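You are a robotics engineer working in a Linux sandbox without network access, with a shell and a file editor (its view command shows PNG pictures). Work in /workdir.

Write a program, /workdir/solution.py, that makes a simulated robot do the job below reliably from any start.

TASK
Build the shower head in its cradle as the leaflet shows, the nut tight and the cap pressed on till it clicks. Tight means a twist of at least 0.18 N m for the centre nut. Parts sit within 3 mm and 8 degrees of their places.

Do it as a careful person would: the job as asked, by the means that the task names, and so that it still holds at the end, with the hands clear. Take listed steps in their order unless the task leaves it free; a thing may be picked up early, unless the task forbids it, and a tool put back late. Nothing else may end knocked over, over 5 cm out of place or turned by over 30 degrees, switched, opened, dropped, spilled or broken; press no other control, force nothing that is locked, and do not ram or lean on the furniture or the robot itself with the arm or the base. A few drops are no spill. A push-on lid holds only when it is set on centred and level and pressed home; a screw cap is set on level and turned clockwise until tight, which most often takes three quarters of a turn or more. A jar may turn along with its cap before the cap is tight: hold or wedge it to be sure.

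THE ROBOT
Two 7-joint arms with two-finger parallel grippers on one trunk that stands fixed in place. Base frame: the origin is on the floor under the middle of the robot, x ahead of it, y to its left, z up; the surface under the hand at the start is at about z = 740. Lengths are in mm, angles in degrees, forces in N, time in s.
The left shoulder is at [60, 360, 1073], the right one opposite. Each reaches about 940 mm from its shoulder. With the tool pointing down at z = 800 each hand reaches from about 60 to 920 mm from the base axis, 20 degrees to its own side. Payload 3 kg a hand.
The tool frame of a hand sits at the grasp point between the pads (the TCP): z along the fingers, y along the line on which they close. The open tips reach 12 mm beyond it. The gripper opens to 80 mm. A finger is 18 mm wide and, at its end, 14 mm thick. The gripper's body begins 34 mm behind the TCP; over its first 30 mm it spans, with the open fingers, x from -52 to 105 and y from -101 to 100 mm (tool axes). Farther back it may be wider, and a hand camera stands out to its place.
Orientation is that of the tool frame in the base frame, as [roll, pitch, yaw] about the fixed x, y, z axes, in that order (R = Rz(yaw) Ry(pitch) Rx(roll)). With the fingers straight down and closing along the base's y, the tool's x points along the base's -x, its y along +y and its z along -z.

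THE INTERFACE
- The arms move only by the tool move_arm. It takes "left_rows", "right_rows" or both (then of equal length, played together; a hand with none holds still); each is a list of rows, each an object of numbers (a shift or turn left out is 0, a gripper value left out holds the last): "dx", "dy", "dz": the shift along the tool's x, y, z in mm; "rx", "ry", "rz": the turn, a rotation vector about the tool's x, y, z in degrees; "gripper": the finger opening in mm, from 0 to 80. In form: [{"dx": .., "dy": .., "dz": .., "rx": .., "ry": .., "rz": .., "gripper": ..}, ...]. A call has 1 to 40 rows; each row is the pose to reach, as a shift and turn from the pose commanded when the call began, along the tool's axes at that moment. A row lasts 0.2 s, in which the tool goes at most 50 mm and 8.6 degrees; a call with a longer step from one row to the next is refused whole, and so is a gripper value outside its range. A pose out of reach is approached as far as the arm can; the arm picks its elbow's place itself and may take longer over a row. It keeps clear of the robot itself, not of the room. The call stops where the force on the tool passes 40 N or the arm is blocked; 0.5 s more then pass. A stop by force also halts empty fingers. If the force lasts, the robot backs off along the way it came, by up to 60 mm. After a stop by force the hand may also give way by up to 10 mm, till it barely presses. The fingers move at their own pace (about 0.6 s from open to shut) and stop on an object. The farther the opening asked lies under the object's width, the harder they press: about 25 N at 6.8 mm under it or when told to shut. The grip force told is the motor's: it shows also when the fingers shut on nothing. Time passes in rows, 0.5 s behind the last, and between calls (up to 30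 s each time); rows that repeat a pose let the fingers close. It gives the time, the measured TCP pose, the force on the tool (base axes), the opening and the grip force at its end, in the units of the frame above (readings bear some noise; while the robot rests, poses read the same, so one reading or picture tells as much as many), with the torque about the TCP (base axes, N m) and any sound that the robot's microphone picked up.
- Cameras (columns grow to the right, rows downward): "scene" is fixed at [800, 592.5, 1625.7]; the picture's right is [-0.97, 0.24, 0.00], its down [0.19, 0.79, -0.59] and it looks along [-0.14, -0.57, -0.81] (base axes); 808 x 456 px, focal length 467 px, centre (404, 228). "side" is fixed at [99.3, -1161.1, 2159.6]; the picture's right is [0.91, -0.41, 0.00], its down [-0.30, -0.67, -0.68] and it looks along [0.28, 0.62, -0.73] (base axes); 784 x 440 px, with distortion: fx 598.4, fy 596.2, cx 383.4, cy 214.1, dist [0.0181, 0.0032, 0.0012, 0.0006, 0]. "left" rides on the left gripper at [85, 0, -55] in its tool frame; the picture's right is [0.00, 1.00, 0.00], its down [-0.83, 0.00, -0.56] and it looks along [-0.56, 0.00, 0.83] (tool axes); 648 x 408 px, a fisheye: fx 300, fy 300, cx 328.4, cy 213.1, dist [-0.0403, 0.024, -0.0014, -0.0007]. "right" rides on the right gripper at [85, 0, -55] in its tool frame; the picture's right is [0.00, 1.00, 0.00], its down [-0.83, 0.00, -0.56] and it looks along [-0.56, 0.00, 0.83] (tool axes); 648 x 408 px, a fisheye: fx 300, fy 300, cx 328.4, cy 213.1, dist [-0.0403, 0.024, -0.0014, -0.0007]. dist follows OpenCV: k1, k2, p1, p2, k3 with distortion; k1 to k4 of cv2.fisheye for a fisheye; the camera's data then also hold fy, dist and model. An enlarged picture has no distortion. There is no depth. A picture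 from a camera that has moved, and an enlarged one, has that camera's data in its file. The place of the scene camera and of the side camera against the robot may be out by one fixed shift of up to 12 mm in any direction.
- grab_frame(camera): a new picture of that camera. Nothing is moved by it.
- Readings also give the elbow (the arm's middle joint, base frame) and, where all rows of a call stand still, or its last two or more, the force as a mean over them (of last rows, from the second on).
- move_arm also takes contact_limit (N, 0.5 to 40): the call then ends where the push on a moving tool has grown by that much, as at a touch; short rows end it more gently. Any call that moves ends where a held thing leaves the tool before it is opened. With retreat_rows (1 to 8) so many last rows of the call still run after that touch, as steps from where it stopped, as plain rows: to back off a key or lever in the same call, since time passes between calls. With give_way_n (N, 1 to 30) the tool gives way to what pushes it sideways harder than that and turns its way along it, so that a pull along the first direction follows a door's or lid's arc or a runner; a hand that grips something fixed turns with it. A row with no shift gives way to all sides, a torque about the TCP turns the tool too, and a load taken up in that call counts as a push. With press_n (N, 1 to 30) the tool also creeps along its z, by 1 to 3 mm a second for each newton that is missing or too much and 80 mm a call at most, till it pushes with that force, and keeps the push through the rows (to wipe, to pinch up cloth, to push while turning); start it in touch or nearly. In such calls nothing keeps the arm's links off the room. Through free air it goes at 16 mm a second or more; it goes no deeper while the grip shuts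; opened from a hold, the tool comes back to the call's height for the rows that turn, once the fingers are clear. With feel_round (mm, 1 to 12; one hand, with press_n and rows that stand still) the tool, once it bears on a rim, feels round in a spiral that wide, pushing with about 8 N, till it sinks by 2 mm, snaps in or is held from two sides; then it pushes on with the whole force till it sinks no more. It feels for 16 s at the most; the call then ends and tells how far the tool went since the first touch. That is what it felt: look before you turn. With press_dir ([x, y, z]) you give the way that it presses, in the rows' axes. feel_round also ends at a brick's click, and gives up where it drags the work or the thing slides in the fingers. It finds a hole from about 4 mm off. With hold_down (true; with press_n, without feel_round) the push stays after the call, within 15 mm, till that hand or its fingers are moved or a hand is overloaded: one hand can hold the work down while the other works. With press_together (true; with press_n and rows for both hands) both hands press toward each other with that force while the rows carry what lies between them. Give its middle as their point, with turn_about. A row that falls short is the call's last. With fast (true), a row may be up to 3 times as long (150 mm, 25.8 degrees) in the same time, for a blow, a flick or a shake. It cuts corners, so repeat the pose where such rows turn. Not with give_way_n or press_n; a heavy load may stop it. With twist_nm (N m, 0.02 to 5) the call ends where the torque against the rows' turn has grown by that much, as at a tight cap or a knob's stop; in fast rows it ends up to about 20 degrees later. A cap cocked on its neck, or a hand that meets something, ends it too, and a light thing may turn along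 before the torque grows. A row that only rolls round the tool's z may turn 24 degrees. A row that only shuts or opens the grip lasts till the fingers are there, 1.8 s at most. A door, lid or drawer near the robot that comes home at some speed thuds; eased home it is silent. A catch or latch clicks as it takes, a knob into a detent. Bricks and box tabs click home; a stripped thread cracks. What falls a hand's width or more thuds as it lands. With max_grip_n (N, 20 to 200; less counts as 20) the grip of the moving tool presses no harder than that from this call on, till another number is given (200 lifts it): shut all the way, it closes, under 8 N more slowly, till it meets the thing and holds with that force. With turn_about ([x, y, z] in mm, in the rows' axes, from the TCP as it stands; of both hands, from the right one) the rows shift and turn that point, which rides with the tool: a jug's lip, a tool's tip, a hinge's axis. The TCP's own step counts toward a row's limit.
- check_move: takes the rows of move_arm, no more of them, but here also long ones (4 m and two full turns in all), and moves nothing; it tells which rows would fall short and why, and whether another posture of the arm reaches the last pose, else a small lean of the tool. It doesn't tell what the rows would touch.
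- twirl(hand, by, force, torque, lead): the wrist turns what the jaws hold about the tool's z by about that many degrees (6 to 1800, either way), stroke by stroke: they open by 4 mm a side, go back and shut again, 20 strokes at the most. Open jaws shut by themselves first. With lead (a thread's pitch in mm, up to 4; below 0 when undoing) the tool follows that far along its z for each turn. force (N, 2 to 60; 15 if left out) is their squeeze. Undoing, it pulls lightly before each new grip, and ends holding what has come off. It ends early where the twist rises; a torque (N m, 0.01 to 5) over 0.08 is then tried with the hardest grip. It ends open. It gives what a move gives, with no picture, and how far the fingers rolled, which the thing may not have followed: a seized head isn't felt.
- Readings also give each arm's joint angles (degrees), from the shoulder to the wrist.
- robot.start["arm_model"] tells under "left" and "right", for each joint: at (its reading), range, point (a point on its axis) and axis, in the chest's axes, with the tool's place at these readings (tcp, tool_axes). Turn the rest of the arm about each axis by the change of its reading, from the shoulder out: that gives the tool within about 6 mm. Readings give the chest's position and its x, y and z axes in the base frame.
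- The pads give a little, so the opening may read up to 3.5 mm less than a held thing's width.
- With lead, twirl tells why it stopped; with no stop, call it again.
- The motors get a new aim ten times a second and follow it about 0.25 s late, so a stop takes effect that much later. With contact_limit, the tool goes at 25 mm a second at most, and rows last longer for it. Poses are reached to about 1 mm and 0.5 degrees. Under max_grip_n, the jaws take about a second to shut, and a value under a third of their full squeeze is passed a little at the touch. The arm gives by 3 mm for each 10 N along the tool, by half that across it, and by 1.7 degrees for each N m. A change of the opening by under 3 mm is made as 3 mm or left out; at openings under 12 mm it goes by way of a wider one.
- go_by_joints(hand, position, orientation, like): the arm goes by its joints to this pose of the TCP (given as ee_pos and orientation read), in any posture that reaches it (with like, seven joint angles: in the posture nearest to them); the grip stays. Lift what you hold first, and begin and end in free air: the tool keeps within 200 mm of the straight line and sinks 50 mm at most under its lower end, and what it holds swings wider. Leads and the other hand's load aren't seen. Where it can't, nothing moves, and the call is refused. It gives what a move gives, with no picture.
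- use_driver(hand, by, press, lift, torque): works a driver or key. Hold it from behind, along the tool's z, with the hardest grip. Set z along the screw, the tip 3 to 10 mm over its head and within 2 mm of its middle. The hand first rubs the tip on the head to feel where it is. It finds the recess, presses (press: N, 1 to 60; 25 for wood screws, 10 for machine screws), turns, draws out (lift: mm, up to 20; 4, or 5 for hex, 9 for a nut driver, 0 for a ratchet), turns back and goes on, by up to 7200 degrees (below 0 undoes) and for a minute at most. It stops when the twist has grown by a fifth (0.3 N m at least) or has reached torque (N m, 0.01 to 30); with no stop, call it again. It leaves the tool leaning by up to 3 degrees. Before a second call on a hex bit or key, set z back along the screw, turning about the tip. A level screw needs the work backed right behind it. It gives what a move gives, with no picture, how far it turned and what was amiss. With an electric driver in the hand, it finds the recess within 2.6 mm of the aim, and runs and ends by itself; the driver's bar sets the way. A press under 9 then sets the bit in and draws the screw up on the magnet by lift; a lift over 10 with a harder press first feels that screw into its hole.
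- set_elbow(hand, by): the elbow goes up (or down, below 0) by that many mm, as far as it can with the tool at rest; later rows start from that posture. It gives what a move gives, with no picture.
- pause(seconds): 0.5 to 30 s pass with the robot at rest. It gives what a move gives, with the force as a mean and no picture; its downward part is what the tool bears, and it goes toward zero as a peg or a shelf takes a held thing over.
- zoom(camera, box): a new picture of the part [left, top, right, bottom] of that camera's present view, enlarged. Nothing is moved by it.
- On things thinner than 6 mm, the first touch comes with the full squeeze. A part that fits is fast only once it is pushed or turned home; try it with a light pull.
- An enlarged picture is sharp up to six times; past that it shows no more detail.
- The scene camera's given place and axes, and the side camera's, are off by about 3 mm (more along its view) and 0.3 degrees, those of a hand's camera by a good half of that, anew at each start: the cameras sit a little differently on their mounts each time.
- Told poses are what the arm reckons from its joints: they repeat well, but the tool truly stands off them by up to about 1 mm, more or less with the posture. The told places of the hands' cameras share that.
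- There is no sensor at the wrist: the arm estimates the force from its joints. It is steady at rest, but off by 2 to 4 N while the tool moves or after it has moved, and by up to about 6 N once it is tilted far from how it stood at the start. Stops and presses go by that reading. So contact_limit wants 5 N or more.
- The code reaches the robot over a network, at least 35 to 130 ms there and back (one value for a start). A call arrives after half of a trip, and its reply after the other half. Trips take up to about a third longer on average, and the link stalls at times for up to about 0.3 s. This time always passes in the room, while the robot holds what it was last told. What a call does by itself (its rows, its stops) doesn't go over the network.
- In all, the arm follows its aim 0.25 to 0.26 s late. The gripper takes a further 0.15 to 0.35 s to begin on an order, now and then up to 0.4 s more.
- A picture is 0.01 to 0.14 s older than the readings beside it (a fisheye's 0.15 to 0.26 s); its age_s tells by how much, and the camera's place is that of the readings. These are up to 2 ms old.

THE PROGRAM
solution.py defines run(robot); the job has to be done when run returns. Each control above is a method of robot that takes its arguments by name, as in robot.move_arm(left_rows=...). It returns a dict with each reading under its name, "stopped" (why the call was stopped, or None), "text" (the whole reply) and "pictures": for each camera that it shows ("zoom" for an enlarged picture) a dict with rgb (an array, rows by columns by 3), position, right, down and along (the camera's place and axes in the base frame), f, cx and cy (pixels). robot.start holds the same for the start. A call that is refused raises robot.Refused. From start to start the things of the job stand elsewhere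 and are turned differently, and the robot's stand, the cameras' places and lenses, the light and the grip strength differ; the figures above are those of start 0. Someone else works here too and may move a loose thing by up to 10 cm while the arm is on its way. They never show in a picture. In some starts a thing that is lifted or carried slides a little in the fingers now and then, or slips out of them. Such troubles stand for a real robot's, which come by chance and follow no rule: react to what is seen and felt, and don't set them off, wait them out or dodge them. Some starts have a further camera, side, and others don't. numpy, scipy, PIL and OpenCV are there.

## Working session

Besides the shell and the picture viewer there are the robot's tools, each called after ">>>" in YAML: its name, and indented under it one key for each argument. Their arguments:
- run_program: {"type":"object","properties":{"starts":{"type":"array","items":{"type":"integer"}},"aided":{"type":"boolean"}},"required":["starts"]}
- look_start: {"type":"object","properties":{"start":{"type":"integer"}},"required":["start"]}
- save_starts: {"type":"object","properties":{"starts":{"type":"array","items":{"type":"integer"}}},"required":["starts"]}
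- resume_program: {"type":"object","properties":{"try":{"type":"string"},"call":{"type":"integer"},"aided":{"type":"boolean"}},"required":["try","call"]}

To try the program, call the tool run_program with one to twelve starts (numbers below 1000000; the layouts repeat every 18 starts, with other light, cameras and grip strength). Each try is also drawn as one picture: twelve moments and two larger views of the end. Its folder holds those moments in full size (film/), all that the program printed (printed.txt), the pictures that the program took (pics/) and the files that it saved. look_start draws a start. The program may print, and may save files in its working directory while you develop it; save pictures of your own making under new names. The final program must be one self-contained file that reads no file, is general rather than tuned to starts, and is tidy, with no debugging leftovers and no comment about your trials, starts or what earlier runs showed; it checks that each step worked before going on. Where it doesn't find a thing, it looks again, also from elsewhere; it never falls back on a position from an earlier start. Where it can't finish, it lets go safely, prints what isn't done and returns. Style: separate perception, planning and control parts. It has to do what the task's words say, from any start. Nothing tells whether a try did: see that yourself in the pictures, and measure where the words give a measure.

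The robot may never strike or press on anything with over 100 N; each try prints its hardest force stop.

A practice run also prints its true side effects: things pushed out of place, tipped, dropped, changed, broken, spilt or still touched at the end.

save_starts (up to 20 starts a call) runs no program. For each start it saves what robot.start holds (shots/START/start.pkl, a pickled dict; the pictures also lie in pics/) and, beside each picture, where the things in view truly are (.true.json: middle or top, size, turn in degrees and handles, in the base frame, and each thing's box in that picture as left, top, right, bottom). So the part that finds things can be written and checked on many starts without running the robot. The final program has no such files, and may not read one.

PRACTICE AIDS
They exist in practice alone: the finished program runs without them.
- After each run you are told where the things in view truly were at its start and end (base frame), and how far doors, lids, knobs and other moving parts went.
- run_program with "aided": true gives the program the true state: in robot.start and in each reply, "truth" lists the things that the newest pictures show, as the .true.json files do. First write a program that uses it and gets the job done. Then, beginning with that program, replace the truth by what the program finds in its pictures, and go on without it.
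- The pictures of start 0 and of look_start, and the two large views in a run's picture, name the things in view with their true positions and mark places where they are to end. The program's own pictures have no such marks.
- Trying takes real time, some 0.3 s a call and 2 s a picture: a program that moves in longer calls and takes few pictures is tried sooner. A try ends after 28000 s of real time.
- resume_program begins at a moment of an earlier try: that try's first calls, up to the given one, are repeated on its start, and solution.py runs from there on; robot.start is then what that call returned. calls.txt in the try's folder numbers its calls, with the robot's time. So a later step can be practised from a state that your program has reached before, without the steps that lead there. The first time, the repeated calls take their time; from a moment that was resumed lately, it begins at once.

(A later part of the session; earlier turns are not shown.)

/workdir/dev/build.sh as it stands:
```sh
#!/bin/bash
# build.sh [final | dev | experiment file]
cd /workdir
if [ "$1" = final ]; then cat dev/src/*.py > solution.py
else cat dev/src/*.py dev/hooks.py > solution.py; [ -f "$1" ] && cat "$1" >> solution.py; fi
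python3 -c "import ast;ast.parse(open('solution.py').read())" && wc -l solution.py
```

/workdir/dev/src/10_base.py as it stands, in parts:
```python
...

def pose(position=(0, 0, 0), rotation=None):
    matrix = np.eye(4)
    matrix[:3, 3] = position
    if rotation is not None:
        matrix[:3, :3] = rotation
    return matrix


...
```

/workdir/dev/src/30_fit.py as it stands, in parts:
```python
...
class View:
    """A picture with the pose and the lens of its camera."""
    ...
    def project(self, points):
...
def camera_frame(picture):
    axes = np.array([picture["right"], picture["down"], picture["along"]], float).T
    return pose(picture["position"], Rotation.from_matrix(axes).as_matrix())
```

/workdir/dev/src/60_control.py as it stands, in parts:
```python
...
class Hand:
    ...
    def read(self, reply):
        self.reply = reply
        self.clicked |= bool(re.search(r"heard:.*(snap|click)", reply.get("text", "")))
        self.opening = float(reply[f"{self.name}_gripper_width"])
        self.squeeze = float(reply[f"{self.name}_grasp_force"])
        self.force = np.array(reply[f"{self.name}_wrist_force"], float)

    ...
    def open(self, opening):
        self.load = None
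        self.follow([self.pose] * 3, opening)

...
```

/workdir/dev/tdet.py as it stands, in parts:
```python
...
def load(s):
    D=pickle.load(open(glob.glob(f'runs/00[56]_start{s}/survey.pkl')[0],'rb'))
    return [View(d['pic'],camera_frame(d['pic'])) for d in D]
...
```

```bash
cd /workdir; grep "TRUE.*nut" runs/035_start114/log.txt | head; grep "TRUE.*nut" runs/027_start114/log.txt | tail -12;  python3 - <<'E'
import pickle,numpy as np
np.set_printoptions(precision=2,suppress=True,linewidth=220)
A=np.array(pickle.load(open('runs/035_start114/tq.pkl','rb')),float).reshape(12,22,7)
G=A[A[:,0,1]==1]; B=A[A[:,0,1]==0]
print('yaw',G[...,3].mean(0)); print('Tz grip',G[...,4].mean(0)); print('sd',G[...,4].std(0)); print('Tz open',B[...,4].mean(0), B[...,4].mean(), B[...,4].std()); print('diff',G[...,4].mean(0)-B[...,4].mean()); print('w',G[...,5].mean(0)); print('gf',G[...,6].mean(0))
E
```

```text
   TRUE #1 centre nut [650.0, -101.0, 841.0] yaw 133.0 tilt 0
   TRUE #36 centre nut [650.0, -101.0, 841.0] yaw 132.0 tilt 0
   TRUE #186 centre nut [650.0, -101.0, 841.0] yaw 131.0 tilt 0
   TRUE #477 centre nut [649.0, -101.0, 841.0] yaw -170.0 tilt 0
   TRUE #478 centre nut [649.0, -101.0, 841.0] yaw -178.0 tilt 0
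   TRUE #479 centre nut [649.0, -101.0, 841.0] yaw 175.0 tilt 0
   TRUE #480 centre nut [649.0, -101.0, 841.0] yaw 174.0 tilt 0
   TRUE #484 centre nut [649.0, -101.0, 841.0] yaw 167.0 tilt 0
   TRUE #485 centre nut [649.0, -101.0, 841.0] yaw 159.0 tilt 0
   TRUE #486 centre nut [649.0, -101.0, 841.0] yaw 151.0 tilt 0
   TRUE #487 centre nut [649.0, -101.0, 841.0] yaw 142.0 tilt 0
   TRUE #488 centre nut [650.0, -101.0, 841.0] yaw 136.0 tilt 0
   TRUE #490 centre nut [650.0, -101.0, 841.0] yaw 135.0 tilt 0
   TRUE #498 centre nut [650.0, -101.0, 841.0] yaw 134.0 tilt 0
   TRUE #514 centre nut [650.0, -101.0, 841.0] yaw 133.0 tilt 0
yaw [91.84 89.85 87.94 86.14 84.31 82.3  80.18 78.23 76.12 74.14 72.09 70.02 67.99 65.85 63.81 61.95 59.81 58.06 56.21 54.34 52.23 50.23]
Tz grip [-0.05 -0.02  0.09  0.12  0.18  0.15  0.14  0.07  0.12  0.07  0.08  0.03 -0.02 -0.09 -0.07 -0.08 -0.11 -0.02  0.12  0.2   0.16  0.13]
sd [0.06 0.06 0.08 0.06 0.06 0.04 0.08 0.05 0.04 0.08 0.03 0.06 0.04 0.06 0.11 0.09 0.09 0.1  0.09 0.1  0.07 0.07]
Tz open [-0.06 -0.07 -0.08 -0.04 -0.03 -0.03 -0.05 -0.02 -0.06 -0.02 -0.04 -0.04  0.01  0.   -0.02 -0.03 -0.03 -0.04 -0.04 -0.05 -0.05  0.  ] -0.03590909090909091 0.045642792013744264
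diff [-0.01  0.02  0.13  0.16  0.21  0.19  0.18  0.11  0.15  0.11  0.12  0.06  0.01 -0.05 -0.03 -0.05 -0.07  0.01  0.15  0.23  0.19  0.17]
w [28.75 28.64 28.6  28.6  28.61 28.72 28.98 29.1  29.15 29.2  29.2  29.2  29.2  29.1  29.05 28.78 28.62 28.6  28.6  28.6  28.72 28.95]
gf [19.96 19.89 19.99 19.97 20.06 20.15 19.94 20.04 20.   19.97 20.05 19.95 20.02 20.05 19.96 20.07 20.24 19.92 19.93 20.01 20.04 20.11]
```

```bash
cd /workdir; cat > dev/e12.py <<'E'

def experiment(robot):
    def mv(rz, g=None, per=8, **o):
        n = max(1, math.ceil(abs(rz) / per))
        rows = [dict(rz=rz * (i + 1) / n, **({} if g is None else {'gripper': g})) for i in range(n)]
        rows += [rows[-1]] * 2
        return robot.move_arm(left_rows=rows, **o)
    r = mv(0, 40)
    for per in (2, 8):
      for lim in (0.15, 0.2, 0.25, 0.3, 0.4):
        res = []
        for grip in (1, 1, 1, 0, 0):
            mv(r['left_orientation'][2] - 94, 40)
            if grip: mv(0, 0, max_grip_n=30); mv(0)
            r = mv(48, per=per, twist_nm=lim)
            res.append('%s%s' % ('G' if grip else 'o', '%.0f' % (94 - r['left_orientation'][2]) if r['stopped'] else '-'))
            r = mv(0, 40)
        print(per, lim, *res)
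E
dev/build.sh dev/e12.py
```

```text
2321 solution.py
```

>>> resume_program:
  try: "027_start114"
  call: 520
  aided: true

```text
start 114: the program ran to its end; ended at 1318 s after 211 calls; force stops 0; side effects: hk face is still touched; picture: runs/036_start114/film.png
truly, at the start (base frame, mm): white strainer middle [819.0, -72.0, 744.0], turned -149.0 degrees; flow limiter middle [774.0, -150.0, 744.0], turned -10.0 degrees; rubber seal middle [585.0, 95.0, 753.0], turned -90.0 degrees; pod carrier middle [765.0, 95.0, 757.0], turned -90.0 degrees; rain pod middle [476.0, -309.0, 750.0], turned 81.0 degrees; mist pod middle [545.0, -401.0, 750.0], turned 159.0 degrees; rain pod middle [636.0, -336.0, 750.0], turned 56.0 degrees; mist pod middle [560.0, -532.0, 750.0], turned -45.0 degrees; rain pod middle [602.0, -253.0, 750.0], turned -75.0 degrees; mist pod middle [552.0, -269.0, 750.0], turned 10.0 degrees; pulse turbine middle [932.0, -351.0, 745.0], turned -95.0 degrees; spray face middle [749.0, -473.0, 750.0], turned -92.0 degrees; centre nut middle [516.0, 267.0, 746.0], turned 46.0 degrees; trim cap middle [679.0, 249.0, 748.0], turned -114.0 degrees; shower housing middle [650.0, -100.0, 796.0], turned -90.0 degrees
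truly, at the end (base frame, mm): rain pod middle [675.0, -62.0, 821.0], turned 95.0 degrees; mist pod middle [630.0, -60.0, 821.0], turned -174.0 degrees; rain pod middle [606.0, -99.0, 821.0], turned 75.0 degrees; mist pod middle [697.0, -102.0, 821.0], turned -4.0 degrees; rain pod middle [672.0, -141.0, 821.0], turned -67.0 degrees; mist pod middle [627.0, -140.0, 821.0], turned 20.0 degrees; spray face middle [651.0, -100.0, 825.0], turned -92.0 degrees; centre nut middle [651.0, -100.0, 841.0], turned 132.0 degrees; trim cap middle [679.0, 249.0, 748.0], turned -114.0 degrees; shower housing middle [651.0, -100.0, 796.0], turned -92.0 degrees; leaflet middle [984.0, -76.0, 873.0], turned -93.0 degrees
2 0.15 G6 G6 G5 o- o-
2 0.2 G6 G6 G7 o- o-
2 0.25 G7 G7 G8 o- o-
2 0.3 G8 G8 G- o- o-
2 0.4 G8 G- G38 o- o-
8 0.15 G9 G9 G10 o31 o19
8 0.2 G8 G- G10 o- o-
8 0.25 G9 G10 G9 o- o-
8 0.3 G45 G11 G- o- o-
8 0.4 G16 G- G- o- o-
```

```bash
cd /workdir
dev/build.sh dev
```

```text
2303 solution.py
```

>>> run_program:
  starts: [305,309,310,311,312,313]
  aided: true

```text
start 305: the program ran to its end; ended at 1045 s after 581 calls; force stops 0; side effects: none; picture: runs/037_start305/film.png
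truly, at the start (base frame, mm): white strainer middle [604.0, -471.0, 744.0], turned 143.0 degrees; flow limiter middle [830.0, -24.0, 744.0], turned 65.0 degrees; rubber seal middle [635.0, 145.0, 753.0], turned -90.0 degrees; pod carrier middle [812.0, 127.0, 757.0], turned 2.0 degrees; rain pod middle [617.0, -369.0, 750.0], turned -22.0 degrees; mist pod middle [526.0, -356.0, 750.0], turned -82.0 degrees; rain pod middle [559.0, -284.0, 750.0], turned -65.0 degrees; mist pod middle [728.0, -342.0, 750.0], turned -2.0 degrees; rain pod middle [680.0, -405.0, 750.0], turned -33.0 degrees; mist pod middle [616.0, -176.0, 750.0], turned -142.0 degrees; pulse turbine middle [684.0, -231.0, 745.0], turned -50.0 degrees; spray face middle [869.0, -374.0, 750.0], turned 86.0 degrees; centre nut middle [639.0, 290.0, 746.0], turned -167.0 degrees; trim cap middle [740.0, 330.0, 748.0], turned 61.0 degrees; shower housing middle [700.0, -50.0, 796.0], turned -90.0 degrees
truly, at the end (base frame, mm): white strainer middle [700.0, -51.0, 793.0], turned 175.0 degrees; rubber seal middle [700.0, -51.0, 804.0], turned -90.0 degrees; pod carrier middle [700.0, -52.0, 814.0], turned -33.0 degrees; rain pod middle [654.0, -50.0, 821.0], turned 5.0 degrees; mist pod middle [746.0, -53.0, 821.0], turned -66.0 degrees; rain pod middle [721.0, -92.0, 821.0], turned -55.0 degrees; mist pod middle [679.0, -11.0, 821.0], turned 14.0 degrees; rain pod middle [725.0, -13.0, 821.0], turned -4.0 degrees; mist pod middle [675.0, -90.0, 821.0], turned -146.0 degrees; pulse turbine middle [700.0, -51.0, 816.0], turned -46.0 degrees; spray face middle [700.0, -50.0, 825.0], turned 148.0 degrees; centre nut middle [700.0, -51.0, 841.0], turned -76.0 degrees; trim cap middle [700.0, -51.0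, 843.0], turned 30.0 degrees
The shower head is built.

start 309: the program ran to its end; ended at 1012 s after 558 calls; force stops 1, the hardest at 40 N; side effects: none; picture: runs/037_start309/film.png
truly, at the start (base frame, mm): white strainer middle [819.0, -40.0, 744.0], turned -58.0 degrees; flow limiter middle [615.0, -166.0, 744.0], turned 70.0 degrees; rubber seal middle [585.0, 195.0, 753.0], turned -90.0 degrees; pod carrier middle [765.0, 195.0, 757.0], turned -90.0 degrees; rain pod middle [462.0, -309.0, 750.0], turned 161.0 degrees; mist pod middle [516.0, -429.0, 750.0], turned 17.0 degrees; rain pod middle [538.0, -127.0, 750.0], turned -49.0 degrees; mist pod middle [595.0, -408.0, 750.0], turned 124.0 degrees; rain pod middle [459.0, -190.0, 750.0], turned -110.0 degrees; mist pod middle [833.0, -387.0, 750.0], turned -84.0 degrees; pulse turbine middle [601.0, -256.0, 745.0], turned -149.0 degrees; spray face middle [676.0, -229.0, 760.0], turned -109.0 degrees; centre nut middle [760.0, 333.0, 746.0], turned -166.0 degrees; trim cap middle [690.0, 332.0, 748.0], turned 27.0 degrees; shower housing middle [650.0, 0.0, 796.0], turned -90.0 degrees
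truly, at the end (base frame, mm): white strainer middle [651.0, -1.0, 793.0], turned -5.0 degrees; flow limiter middle [651.0, -1.0, 802.0], turned 81.0 degrees; rubber seal middle [651.0, -1.0, 804.0], turned -73.0 degrees; pod carrier middle [651.0, -1.0, 814.0], turned -89.0 degrees; rain pod middle [673.0, 39.0, 821.0], turned -176.0 degrees; mist pod middle [697.0, 0.0, 821.0], turned 53.0 degrees; rain pod middle [675.0, -41.0, 821.0], turned -48.0 degrees; mist pod middle [628.0, 38.0, 821.0], turned 151.0 degrees; rain pod middle [606.0, -2.0, 821.0], turned -87.0 degrees; mist pod middle [629.0, -42.0, 821.0], turned -60.0 degrees; pulse turbine middle [651.0, -2.0, 816.0], turned -143.0 degrees; spray face middle [651.0, -1.0, 825.0], turned -149.0 degrees; centre nut middle [651.0, -1.0, 841.0], turned -78.0 degrees; trim cap middle [651.0, -1.0, 843.0], turned 4.0 degrees
The shower head is built.

start 310: the program ran to its end; ended at 957 s after 545 calls; force stops 0; side effects: none; picture: runs/037_start310/film.png
truly, at the start (base frame, mm): white strainer middle [482.0, -38.0, 744.0], turned 130.0 degrees; flow limiter middle [490.0, -136.0, 744.0], turned 71.0 degrees; rubber seal middle [585.0, 95.0, 753.0], turned -90.0 degrees; pod carrier middle [765.0, 95.0, 757.0], turned -90.0 degrees; rain pod middle [812.0, -67.0, 750.0], turned -172.0 degrees; mist pod middle [409.0, -145.0, 750.0], turned 60.0 degrees; rain pod middle [543.0, -336.0, 750.0], turned -9.0 degrees; mist pod middle [668.0, -344.0, 750.0], turned 104.0 degrees; rain pod middle [596.0, -295.0, 750.0], turned -92.0 degrees; mist pod middle [569.0, -474.0, 750.0], turned -162.0 degrees; pulse turbine middle [742.0, -482.0, 745.0], turned -177.0 degrees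; spray face middle [820.0, -436.0, 755.0], turned -154.0 degrees; centre nut middle [628.0, 327.0, 746.0], turned 142.0 degrees; trim cap middle [760.0, -13.0, 748.0], turned -2.0 degrees; shower housing middle [650.0, -100.0, 796.0], turned -90.0 degrees
truly, at the end (base frame, mm): white strainer middle [650.0, -100.0, 793.0], turned 87.0 degrees; flow limiter middle [650.0, -99.0, 802.0], turned 77.0 degrees; rubber seal middle [650.0, -100.0, 804.0], turned -80.0 degrees; pod carrier middle [650.0, -100.0, 814.0], turned -92.0 degrees; rain pod middle [671.0, -141.0, 821.0], turned 94.0 degrees; mist pod middle [625.0, -139.0, 821.0], turned 46.0 degrees; rain pod middle [674.0, -61.0, 821.0], turned 13.0 degrees; mist pod middle [628.0, -59.0, 821.0], turned 121.0 degrees; rain pod middle [603.0, -99.0, 821.0], turned -80.0 degrees; mist pod middle [695.0, -102.0, 821.0], turned -128.0 degrees; pulse turbine middle [649.0, -100.0, 816.0], turned -156.0 degrees; spray face middle [650.0, -99.0, 825.0], turned -152.0 degrees; centre nut middle [650.0, -100.0, 841.0], turned -140.0 degrees; trim cap middle [650.0, -100.0, 843.0], turned -114.0 degrees
The shower head is built.

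start 311: the program ran to its end; ended at 1187 s after 653 calls; force stops 0; side effects: none; picture: runs/037_start311/film.png
truly, at the start (base frame, mm): white strainer middle [619.0, -380.0, 744.0], turned 51.0 degrees; flow limiter middle [502.0, -338.0, 744.0], turned -59.0 degrees; rubber seal middle [585.0, 195.0, 753.0], turned -90.0 degrees; pod carrier middle [781.0, 185.0, 757.0], turned -70.0 degrees; rain pod middle [580.0, -313.0, 750.0], turned 44.0 degrees; mist pod middle [572.0, -111.0, 750.0], turned -14.0 degrees; rain pod middle [452.0, -139.0, 750.0], turned -26.0 degrees; mist pod middle [428.0, -1.0, 750.0], turned 149.0 degrees; rain pod middle [687.0, -477.0, 750.0], turned 74.0 degrees; mist pod middle [852.0, -37.0, 750.0], turned -38.0 degrees; pulse turbine middle [776.0, -87.0, 745.0], turned -20.0 degrees; spray face middle [829.0, -368.0, 750.0], turned -18.0 degrees; centre nut middle [770.0, 346.0, 746.0], turned 137.0 degrees; trim cap middle [677.0, 440.0, 748.0], turned -103.0 degrees; shower housing middle [650.0, 0.0, 796.0], turned -90.0 degrees
truly, at the end (base frame, mm): white strainer middle [650.0, 0.0, 793.0], turned 89.0 degrees; flow limiter middle [650.0, 1.0, 802.0], turned -33.0 degrees; rubber seal middle [649.0, 0.0, 804.0], turned -76.0 degrees; pod carrier middle [650.0, 0.0, 814.0], turned -93.0 degrees; rain pod middle [604.0, 3.0, 821.0], turned 68.0 degrees; mist pod middle [695.0, -2.0, 821.0], turned -38.0 degrees; rain pod middle [670.0, -41.0, 821.0], turned -29.0 degrees; mist pod middle [629.0, 41.0, 821.0], turned 138.0 degrees; rain pod middle [675.0, 39.0, 821.0], turned 114.0 degrees; mist pod middle [625.0, -38.0, 821.0], turned -12.0 degrees; pulse turbine middle [649.0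, 0.0, 816.0], turned -72.0 degrees; spray face middle [650.0, 1.0, 825.0], turned -33.0 degrees; centre nut middle [650.0, 1.0, 841.0], turned -138.0 degrees; trim cap middle [650.0, 1.0, 843.0], turned -144.0 degrees
Trying again: the fingers didn't close on the rain pod.
Trying again: the mist pod slipped out of the right hand.
Trying again: the mist pod slipped out of the left hand.
The shower head is built.

start 312: the program ran to its end; ended at 982 s after 539 calls; force stops 0; side effects: none; picture: runs/037_start312/film.png
truly, at the start (base frame, mm): white strainer middle [819.0, -71.0, 744.0], turned -149.0 degrees; flow limiter middle [774.0, -150.0, 744.0], turned -10.0 degrees; rubber seal middle [585.0, 95.0, 753.0], turned -90.0 degrees; pod carrier middle [765.0, 95.0, 757.0], turned -90.0 degrees; rain pod middle [476.0, -309.0, 750.0], turned 81.0 degrees; mist pod middle [545.0, -401.0, 750.0], turned 159.0 degrees; rain pod middle [636.0, -335.0, 750.0], turned 56.0 degrees; mist pod middle [560.0, -532.0, 750.0], turned -45.0 degrees; rain pod middle [603.0, -253.0, 750.0], turned -75.0 degrees; mist pod middle [552.0, -268.0, 750.0], turned 10.0 degrees; pulse turbine middle [932.0, -351.0, 745.0], turned -95.0 degrees; spray face middle [749.0, -472.0, 750.0], turned -92.0 degrees; centre nut middle [516.0, 267.0, 746.0], turned 46.0 degrees; trim cap middle [679.0, 249.0, 748.0], turned -114.0 degrees; shower housing middle [650.0, -100.0, 796.0], turned -90.0 degrees
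truly, at the end (base frame, mm): white strainer middle [649.0, -99.0, 793.0], turned -57.0 degrees; flow limiter middle [649.0, -99.0, 802.0], turned 81.0 degrees; rubber seal middle [649.0, -99.0, 804.0], turned -42.0 degrees; pod carrier middle [649.0, -100.0, 814.0], turned -92.0 degrees; rain pod middle [673.0, -61.0, 821.0], turned 96.0 degrees; mist pod middle [627.0, -59.0, 821.0], turned -175.0 degrees; rain pod middle [602.0, -98.0, 821.0], turned 74.0 degrees; mist pod middle [695.0, -101.0, 821.0], turned -4.0 degrees; rain pod middle [670.0, -140.0, 821.0], turned -66.0 degrees; mist pod middle [625.0, -139.0, 821.0], turned 18.0 degrees; pulse turbine middle [648.0, -100.0, 816.0], turned -77.0 degrees; spray face middle [649.0, -99.0, 825.0], turned -92.0 degrees; centre nut middle [649.0, -99.0, 841.0], turned 135.0 degrees; trim cap middle [649.0, -99.0, 843.0], turned -143.0 degrees
The shower head is built.

start 313: the program ran to its end; ended at 1005 s after 561 calls; force stops 0; side effects: none; picture: runs/037_start313/film.png
truly, at the start (base frame, mm): white strainer middle [519.0, -63.0, 744.0], turned 106.0 degrees; flow limiter middle [791.0, -48.0, 744.0], turned -75.0 degrees; rubber seal middle [585.0, 195.0, 753.0], turned -90.0 degrees; pod carrier middle [765.0, 195.0, 757.0], turned -90.0 degrees; rain pod middle [597.0, -330.0, 750.0], turned -120.0 degrees; mist pod middle [637.0, -261.0, 750.0], turned -117.0 degrees; rain pod middle [534.0, -210.0, 750.0], turned 138.0 degrees; mist pod middle [518.0, -459.0, 750.0], turned -165.0 degrees; rain pod middle [442.0, -6.0, 750.0], turned 60.0 degrees; mist pod middle [474.0, -334.0, 750.0], turned 177.0 degrees; pulse turbine middle [389.0, -204.0, 745.0],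 turned 75.0 degrees; spray face middle [756.0, -471.0, 750.0], turned 63.0 degrees; centre nut middle [569.0, 392.0, 746.0], turned 65.0 degrees; trim cap middle [837.0, 405.0, 748.0], turned 64.0 degrees; shower housing middle [650.0, 0.0, 796.0], turned -90.0 degrees
truly, at the end (base frame, mm): white strainer middle [650.0, 0.0, 793.0], turned 121.0 degrees; flow limiter middle [650.0, 1.0, 802.0], turned -98.0 degrees; rubber seal middle [650.0, 0.0, 804.0], turned -75.0 degrees; pod carrier middle [650.0, 0.0, 814.0], turned -92.0 degrees; rain pod middle [674.0, 39.0, 821.0], turned -91.0 degrees; mist pod middle [625.0, -39.0, 821.0], turned -105.0 degrees; rain pod middle [603.0, 2.0, 821.0], turned 151.0 degrees; mist pod middle [695.0, -1.0, 821.0], turned -127.0 degrees; rain pod middle [671.0, -41.0, 821.0], turned 40.0 degrees; mist pod middle [628.0, 40.0, 821.0], turned -165.0 degrees; pulse turbine middle [650.0, 0.0, 816.0], turned 61.0 degrees; spray face middle [650.0, 1.0, 825.0], turned 88.0 degrees; centre nut middle [650.0, 1.0, 841.0], turned 145.0 degrees; trim cap middle [650.0, 1.0, 843.0], turned 30.0 degrees
Trying again: the flow limiter isn't where it was seen.
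The shower head is built.
```

```bash
cd /workdir; grep -n "press_cap" -A9 runs/037_start309/log.txt | cut -c1-420 | grep -v TRUE; grep "TRUE.*limiter" runs/037_start305/log.txt | tail -1; grep -B7 -A4 "TROUBLE.*slipped" runs/037_start311/log.txt | cut -c1-330 | sed 's/T\[[^]]*\]//; s/J\[[^]]*\]//'
```

```text
1175:>> press_cap   [call 553]
1176-#554 t=1002.1 L  n=9 g=0.0  -> [651.0, -0.4, 876.6] [-179.7, -0.2, 112.4] F[1.1, -0.7, 0.5] T[0.05, 0.06, -0.21] w=0.3 gf=0.1 J[18,39,16,92,-13,51,-29] 
1180-#555 t=1006.0 L  n=16 g= {'contact_limit': 32} -> [651.2, -0.4, 863.1] [180.0, -0.2, 112.4] F[2.6, -0.1, 0.6] T[0.06, 0.29, 0.03] w=0.3 gf=0.1 J[18,40,15,92,-13,49,-28] heard: snap | stops so far: 1, the hardest at 40 N | stopped in row 16 (left hand): the force on the tool passed its limit at 40 N (the readings are from after the stop); the commanded pose is now the measured one
1181-#556 t=1007.2 L  n=3 g=  -> [651.0, -0.5, 889.9] [179.9, -0.1, 112.4] F[1.4, 0.7, -0.5] T[0.03, 0.02, -0.15] w=0.3 gf=0.0 J[18,38,16,92,-13,51,-29] stops so far: 1, the hardest at 40 N
1182->> clear_hands   [call 556]
1183->> let_go   [call 556]
1184-#557 t=1008.1 L  n=1 g=  -> [650.7, -0.0, 899.9] [179.6, 0.3, 112.4] F[0.1, 1.2, 0.9] T[0.02, -0.11, -0.03] w=0.3 gf=0.2 J[18,37,16,93,-12,52,-29] stops so far: 1, the hardest at 40 N
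   TRUE #526 flow limiter [700.0, -51.0, 802.0] yaw 67.0 tilt 0
#267 t=448.8 R  n=1 g=  -> [427.1, -2.2, 764.5] [-179.7, 0.3, -90.3] F[-0.6, -0.6, -0.2]  w=21.8 gf=33.0  
   TRUE #268 mist pod [427.0, -2.0, 765.0] yaw 148.0 tilt 0
#268 t=450.0 R  n=3 g=  -> [427.1, -2.3, 779.8] [-179.8, 0.3, -90.3] F[-1.5, 0.1, -1.3]  w=21.8 gf=33.4  
<< take grasp(mist pod@[427.84  -2.   741.5 ] tilt 0.2 yaw 0.0 R yaw 90 lean -0 open 34 cost 6.8)
>> insert mist pod120  [call 268]
   TRUE #269 mist pod [455.0, 5.0, 750.0] yaw 147.0 tilt 0
#269 t=451.6 R  n=20 g=  -> [482.5, 9.8, 809.7] [179.9, 0.2, -91.7] F[-0.8, -0.4, -0.2]  w=0.0 gf=23.6  stopped in row 6 (right hand): the held thing left the tool; the commanded pose is now the measured one
!! TROUBLE in insert: the mist pod slipped out of the right hand
>> clear_hands   [call 269]
>> let_go   [call 269]
#270 t=453.6 R  n=7 g=  -> [482.6, 9.1, 900.0] [-180.0, 0.2, -91.7] F[0.4, -0.3, -0.3]  w=0.0 gf=24.1  
#271 t=457.2 R  n=15 g=  -> [400.3, -400.3, 1021.5] [180.0, 0.0, 179.8] F[1.2, 0.3, -0.3]  w=0.0 gf=24.1  
--
#328 t=577.5 L  n=1 g=  -> [455.9, 5.4, 766.0] [179.9, 0.2, 90.3] F[-0.5, -0.3, 1.0]  w=21.8 gf=33.4  
   TRUE #329 mist pod [455.0, 4.0, 765.0] yaw 147.0 tilt 1
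#329 t=578.6 L  n=3 g=  -> [455.4, 5.0, 780.8] [179.9, 0.2, 90.3] F[0.4, 0.5, 0.0]  w=21.8 gf=33.5  
<< take grasp(mist pod@[455.3    4.24 741.49] tilt 0.2 yaw -0.0 L yaw -90 lean -0 open 34 cost 7.1)
>> insert mist pod120  [call 329]
   TRUE #330 mist pod [456.0, 4.0, 750.0] yaw 147.0 tilt 0
#330 t=579.7 L  n=20 g=  -> [455.5, 4.9, 808.1] [179.9, 0.2, 90.4] F[-0.1, 0.0, 0.7]  w=0.0 gf=23.9  stopped in row 3 (left hand): the held thing left the tool; the commanded pose is now the measured one
!! TROUBLE in insert: the mist pod slipped out of the left hand
>> clear_hands   [call 330]
>> let_go   [call 330]
#331 t=581.6 L  n=7 g=  -> [455.1, 5.0, 900.5] [179.9, 0.2, 90.3] F[-3.1, -0.4, -0.5]  w=0.0 gf=24.1  
#332 t=585.0 L  n=14 g=  -> [399.8, 400.8, 1020.5] [-179.9, 0.3, -179.7] F[-1.5, 0.1, 0.3]  w=0.0 gf=24.4  
```

View /workdir/runs/037_start311/film.png

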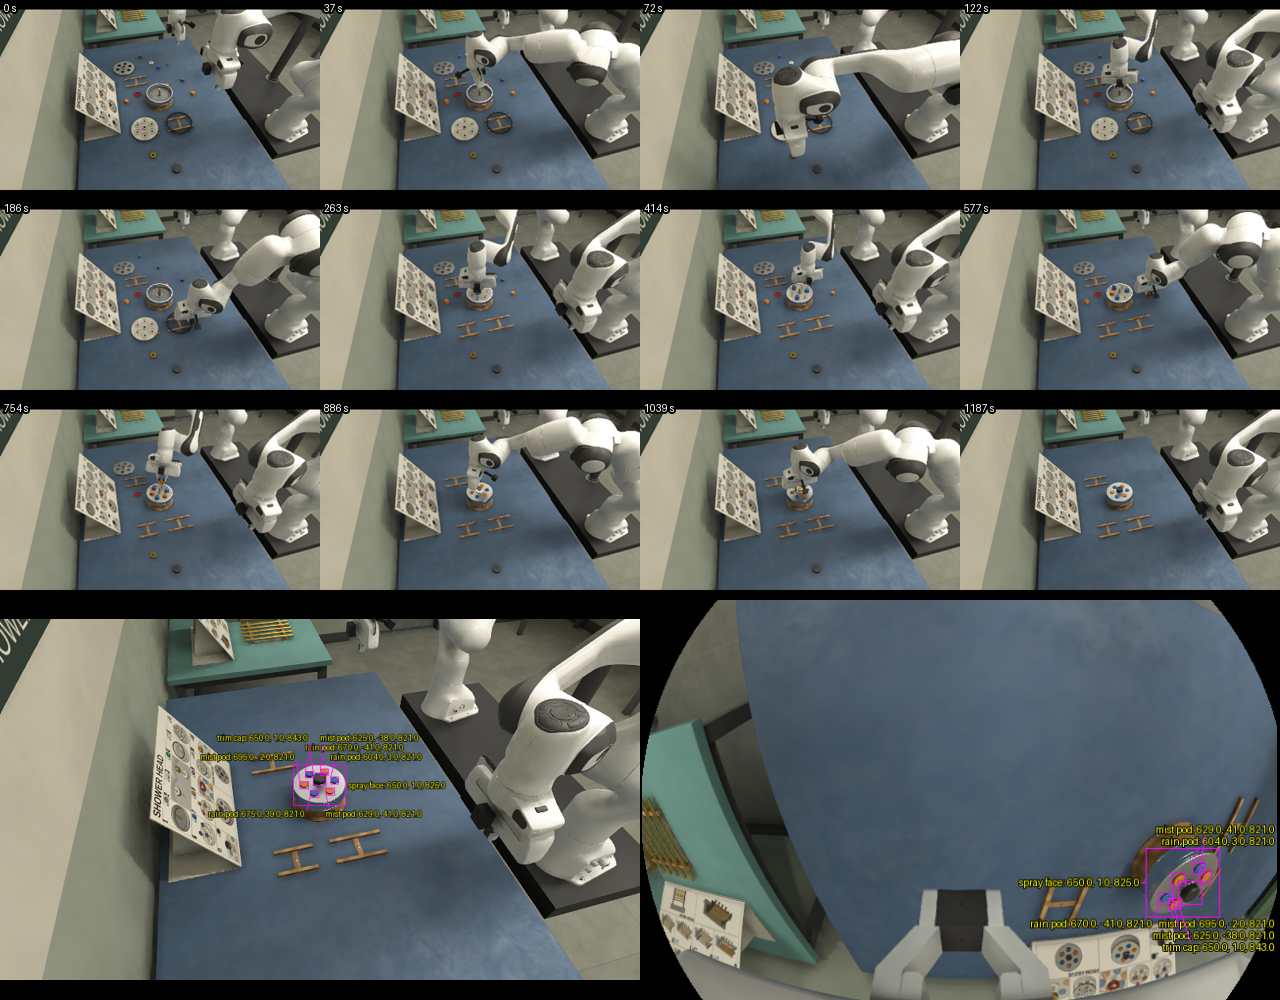

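```bash
cd /workdir; grep -h "contact_limit': 32" runs/03[47]*/log.txt | sed 's/T\[[^]]*\]//; s/J\[[^]]*\]//' | cut -c1-200; grep -h "loose\|TROUBLE" runs/037*/log.txt | grep TROUBLE | sort | uniq -c; for d in runs/037* runs/034*; do echo $d nudges $(awk '/^>> insert/{n=0;nm=$3" "$4} /^>> lower_onto/{n++} /^<< lower_onto False/{printf "%s(%d) ",nm,n}' $d/log.txt) inspect $(awk '/^>> inspect/{if($0~/ 45 /)printf "%s %s; ",$3,$4}' $d/log.txt); done
```

```text
#586 t=1174.0 L  n=16 g= {'contact_limit': 32} -> [751.2, 0.0, 865.1] [179.8, 0.2, 106.7] F[-10.7, 5.1, 24.1]  w=0.0 gf=19.0  
#516 t=1055.6 L  n=16 g= {'contact_limit': 32} -> [651.4, 50.5, 863.8] [179.6, 0.1, 105.8] F[0.7, 1.7, 2.6]  w=0.0 gf=21.5  heard: snap | stopped in row 16 (left hand): the force on the tool changed b
#552 t=1073.3 L  n=17 g= {'contact_limit': 32} -> [650.7, 98.8, 863.3] [179.9, 0.0, 109.8] F[2.2, 1.1, 6.2]  w=0.0 gf=33.4  heard: snap | stopped in row 16 (left hand): the force on the tool changed b
#731 t=1452.9 L  n=17 g= {'contact_limit': 32} -> [700.9, -100.5, 865.2] [179.9, 0.3, 97.8] F[-8.4, 5.3, 26.2]  w=0.0 gf=23.9  
#642 t=1308.4 L  n=17 g= {'contact_limit': 32} -> [699.5, -48.6, 863.6] [179.6, 0.0, 101.5] F[-7.9, 8.7, 28.2]  w=0.0 gf=25.3  heard: snap
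#558 t=1116.9 L  n=17 g= {'contact_limit': 32} -> [651.0, -0.9, 862.9] [179.8, 0.1, 102.2] F[-1.3, 2.1, 4.5]  w=0.0 gf=24.8  heard: snap | stopped in row 17 (left hand): the force on the tool changed 
#628 t=1292.2 L  n=17 g= {'contact_limit': 32} -> [651.0, -0.0, 865.0] [179.8, 0.1, 102.2] F[0.8, -0.6, 4.2]  w=0.0 gf=28.6  heard: snap | stopped in row 17 (left hand): the force on the tool changed 
#546 t=1113.5 L  n=17 g= {'contact_limit': 32} -> [651.1, 48.2, 863.3] [179.9, 0.0, 105.8] F[-1.2, 0.3, 4.3]  w=0.0 gf=0.1  heard: snap | stopped in row 17 (left hand): the force on the tool changed b
#578 t=1038.7 L  n=16 g= {'contact_limit': 32} -> [700.6, -50.7, 863.2] [179.9, 0.3, 101.0] F[-9.5, 6.8, 27.0]  w=0.0 gf=17.6  heard: snap
#555 t=1006.0 L  n=16 g= {'contact_limit': 32} -> [651.2, -0.4, 863.1] [180.0, -0.2, 112.4] F[2.6, -0.1, 0.6]  w=0.3 gf=0.1  heard: snap | stops so far: 1, the hardest at 40 N | stopped in row 16 (lef
#542 t=952.4 R  n=17 g= {'contact_limit': 32} -> [651.2, -99.2, 863.3] [-180.0, 0.0, -109.9] F[0.2, -2.0, 3.3]  w=0.0 gf=25.3  heard: snap | stopped in row 16 (right hand): the force on the tool chang
#650 t=1181.3 L  n=17 g= {'contact_limit': 32} -> [651.8, 0.4, 863.3] [179.9, 0.2, 102.6] F[-0.3, 0.7, 6.3]  w=0.0 gf=25.5  heard: snap | stopped in row 17 (left hand): the force on the tool changed b
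#536 t=975.4 L  n=17 g= {'contact_limit': 32} -> [650.9, -98.7, 863.2] [179.8, 0.1, 95.6] F[-8.1, 5.0, 26.3]  w=0.0 gf=17.1  heard: snap
#558 t=999.6 L  n=17 g= {'contact_limit': 32} -> [650.5, -0.0, 863.1] [179.7, 0.1, 102.8] F[0.1, 0.9, 4.0]  w=0.0 gf=24.2  heard: snap | stopped in row 17 (left hand): the force on the tool changed by
      1 !! TROUBLE in insert: the mist pod slipped out of the left hand
      1 !! TROUBLE in insert: the mist pod slipped out of the right hand
      1 !! TROUBLE in take: the fingers didn't close on the rain pod
      1 !! TROUBLE in take: the flow limiter isn't where it was seen
runs/037_start305 nudges inspect
runs/037_start309 nudges flow limiter(1) inspect
runs/037_start310 nudges inspect
runs/037_start311 nudges turbine [call(1) inspect rain pod180; mist pod120; mist pod120;
runs/037_start312 nudges inspect
runs/037_start313 nudges strainer [call(1) inspect flow limiter;
runs/034_start300 nudges inspect rain pod60;
runs/034_start301 nudges inspect
runs/034_start302 nudges mist pod120(1) spray face(1) inspect rain pod60;
runs/034_start303 nudges turbine [call(1) turbine [call(2) inspect spray face;
runs/034_start304 nudges inspect
runs/034_start305 nudges inspect
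runs/034_start306 nudges flow limiter(1) inspect flow limiter;
runs/034_start307 nudges inspect rain pod60;
runs/034_start308 nudges inspect
```

```bash
cd /workdir; cat > dev/leaf.py <<'E'
import sys,glob,json,re
for f in sorted(glob.glob('dev/src/[1-3]*.py')): exec(open(f).read())
ims={}
for d in sorted(glob.glob('runs/0[123]*_start*')):
    s=int(d.split('start')[1])%18
    if s in ims: continue
    best=None
    for j in glob.glob(d+'/pics/0[0-6]*_left.json')+glob.glob(d+'/pics/0[0-7]*_right.json'):
        p=json.load(open(j)); x,y,z=p['position']
        if abs(z-1090)<30 and 670<x<710 and abs(y)<140 and p['along'][0]>0.5: best=(j,p); break
    if not best: continue
    j,p=best; p['rgb']=cv2.imread(j[:-5]+'.png'); v=View(p,camera_frame(p))
    # plain perspective view toward +x
    u,w=np.meshgrid(np.linspace(1,-1,420),np.linspace(0.12,-1.0,250))
    pts=v.eye+np.stack([np.ones_like(u)*250+70*w*-1*0,u*330-v.eye[1],w*330],-1)
    px=v.project(pts).astype(np.float32); im=cv2.remap(v.rgb,px,None,cv2.INTER_CUBIC)
    cv2.putText(im,str(s),(5,20),0,.7,(0,255,255),2); ims[s]=im
print(sorted(ims)); L=[ims[k] for k in sorted(ims)]; L+=[L[0]*0]*(-len(L)%4)
cv2.imwrite('view/leaf.png',np.vstack([np.hstack(L[i:i+4]) for i in range(0,len(L),4)]))
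E
python3 dev/leaf.py
```

```text
[0, 1, 2, 3, 4, 5, 6, 7, 8, 9, 10, 11, 12, 13, 14, 15, 16, 17]
```

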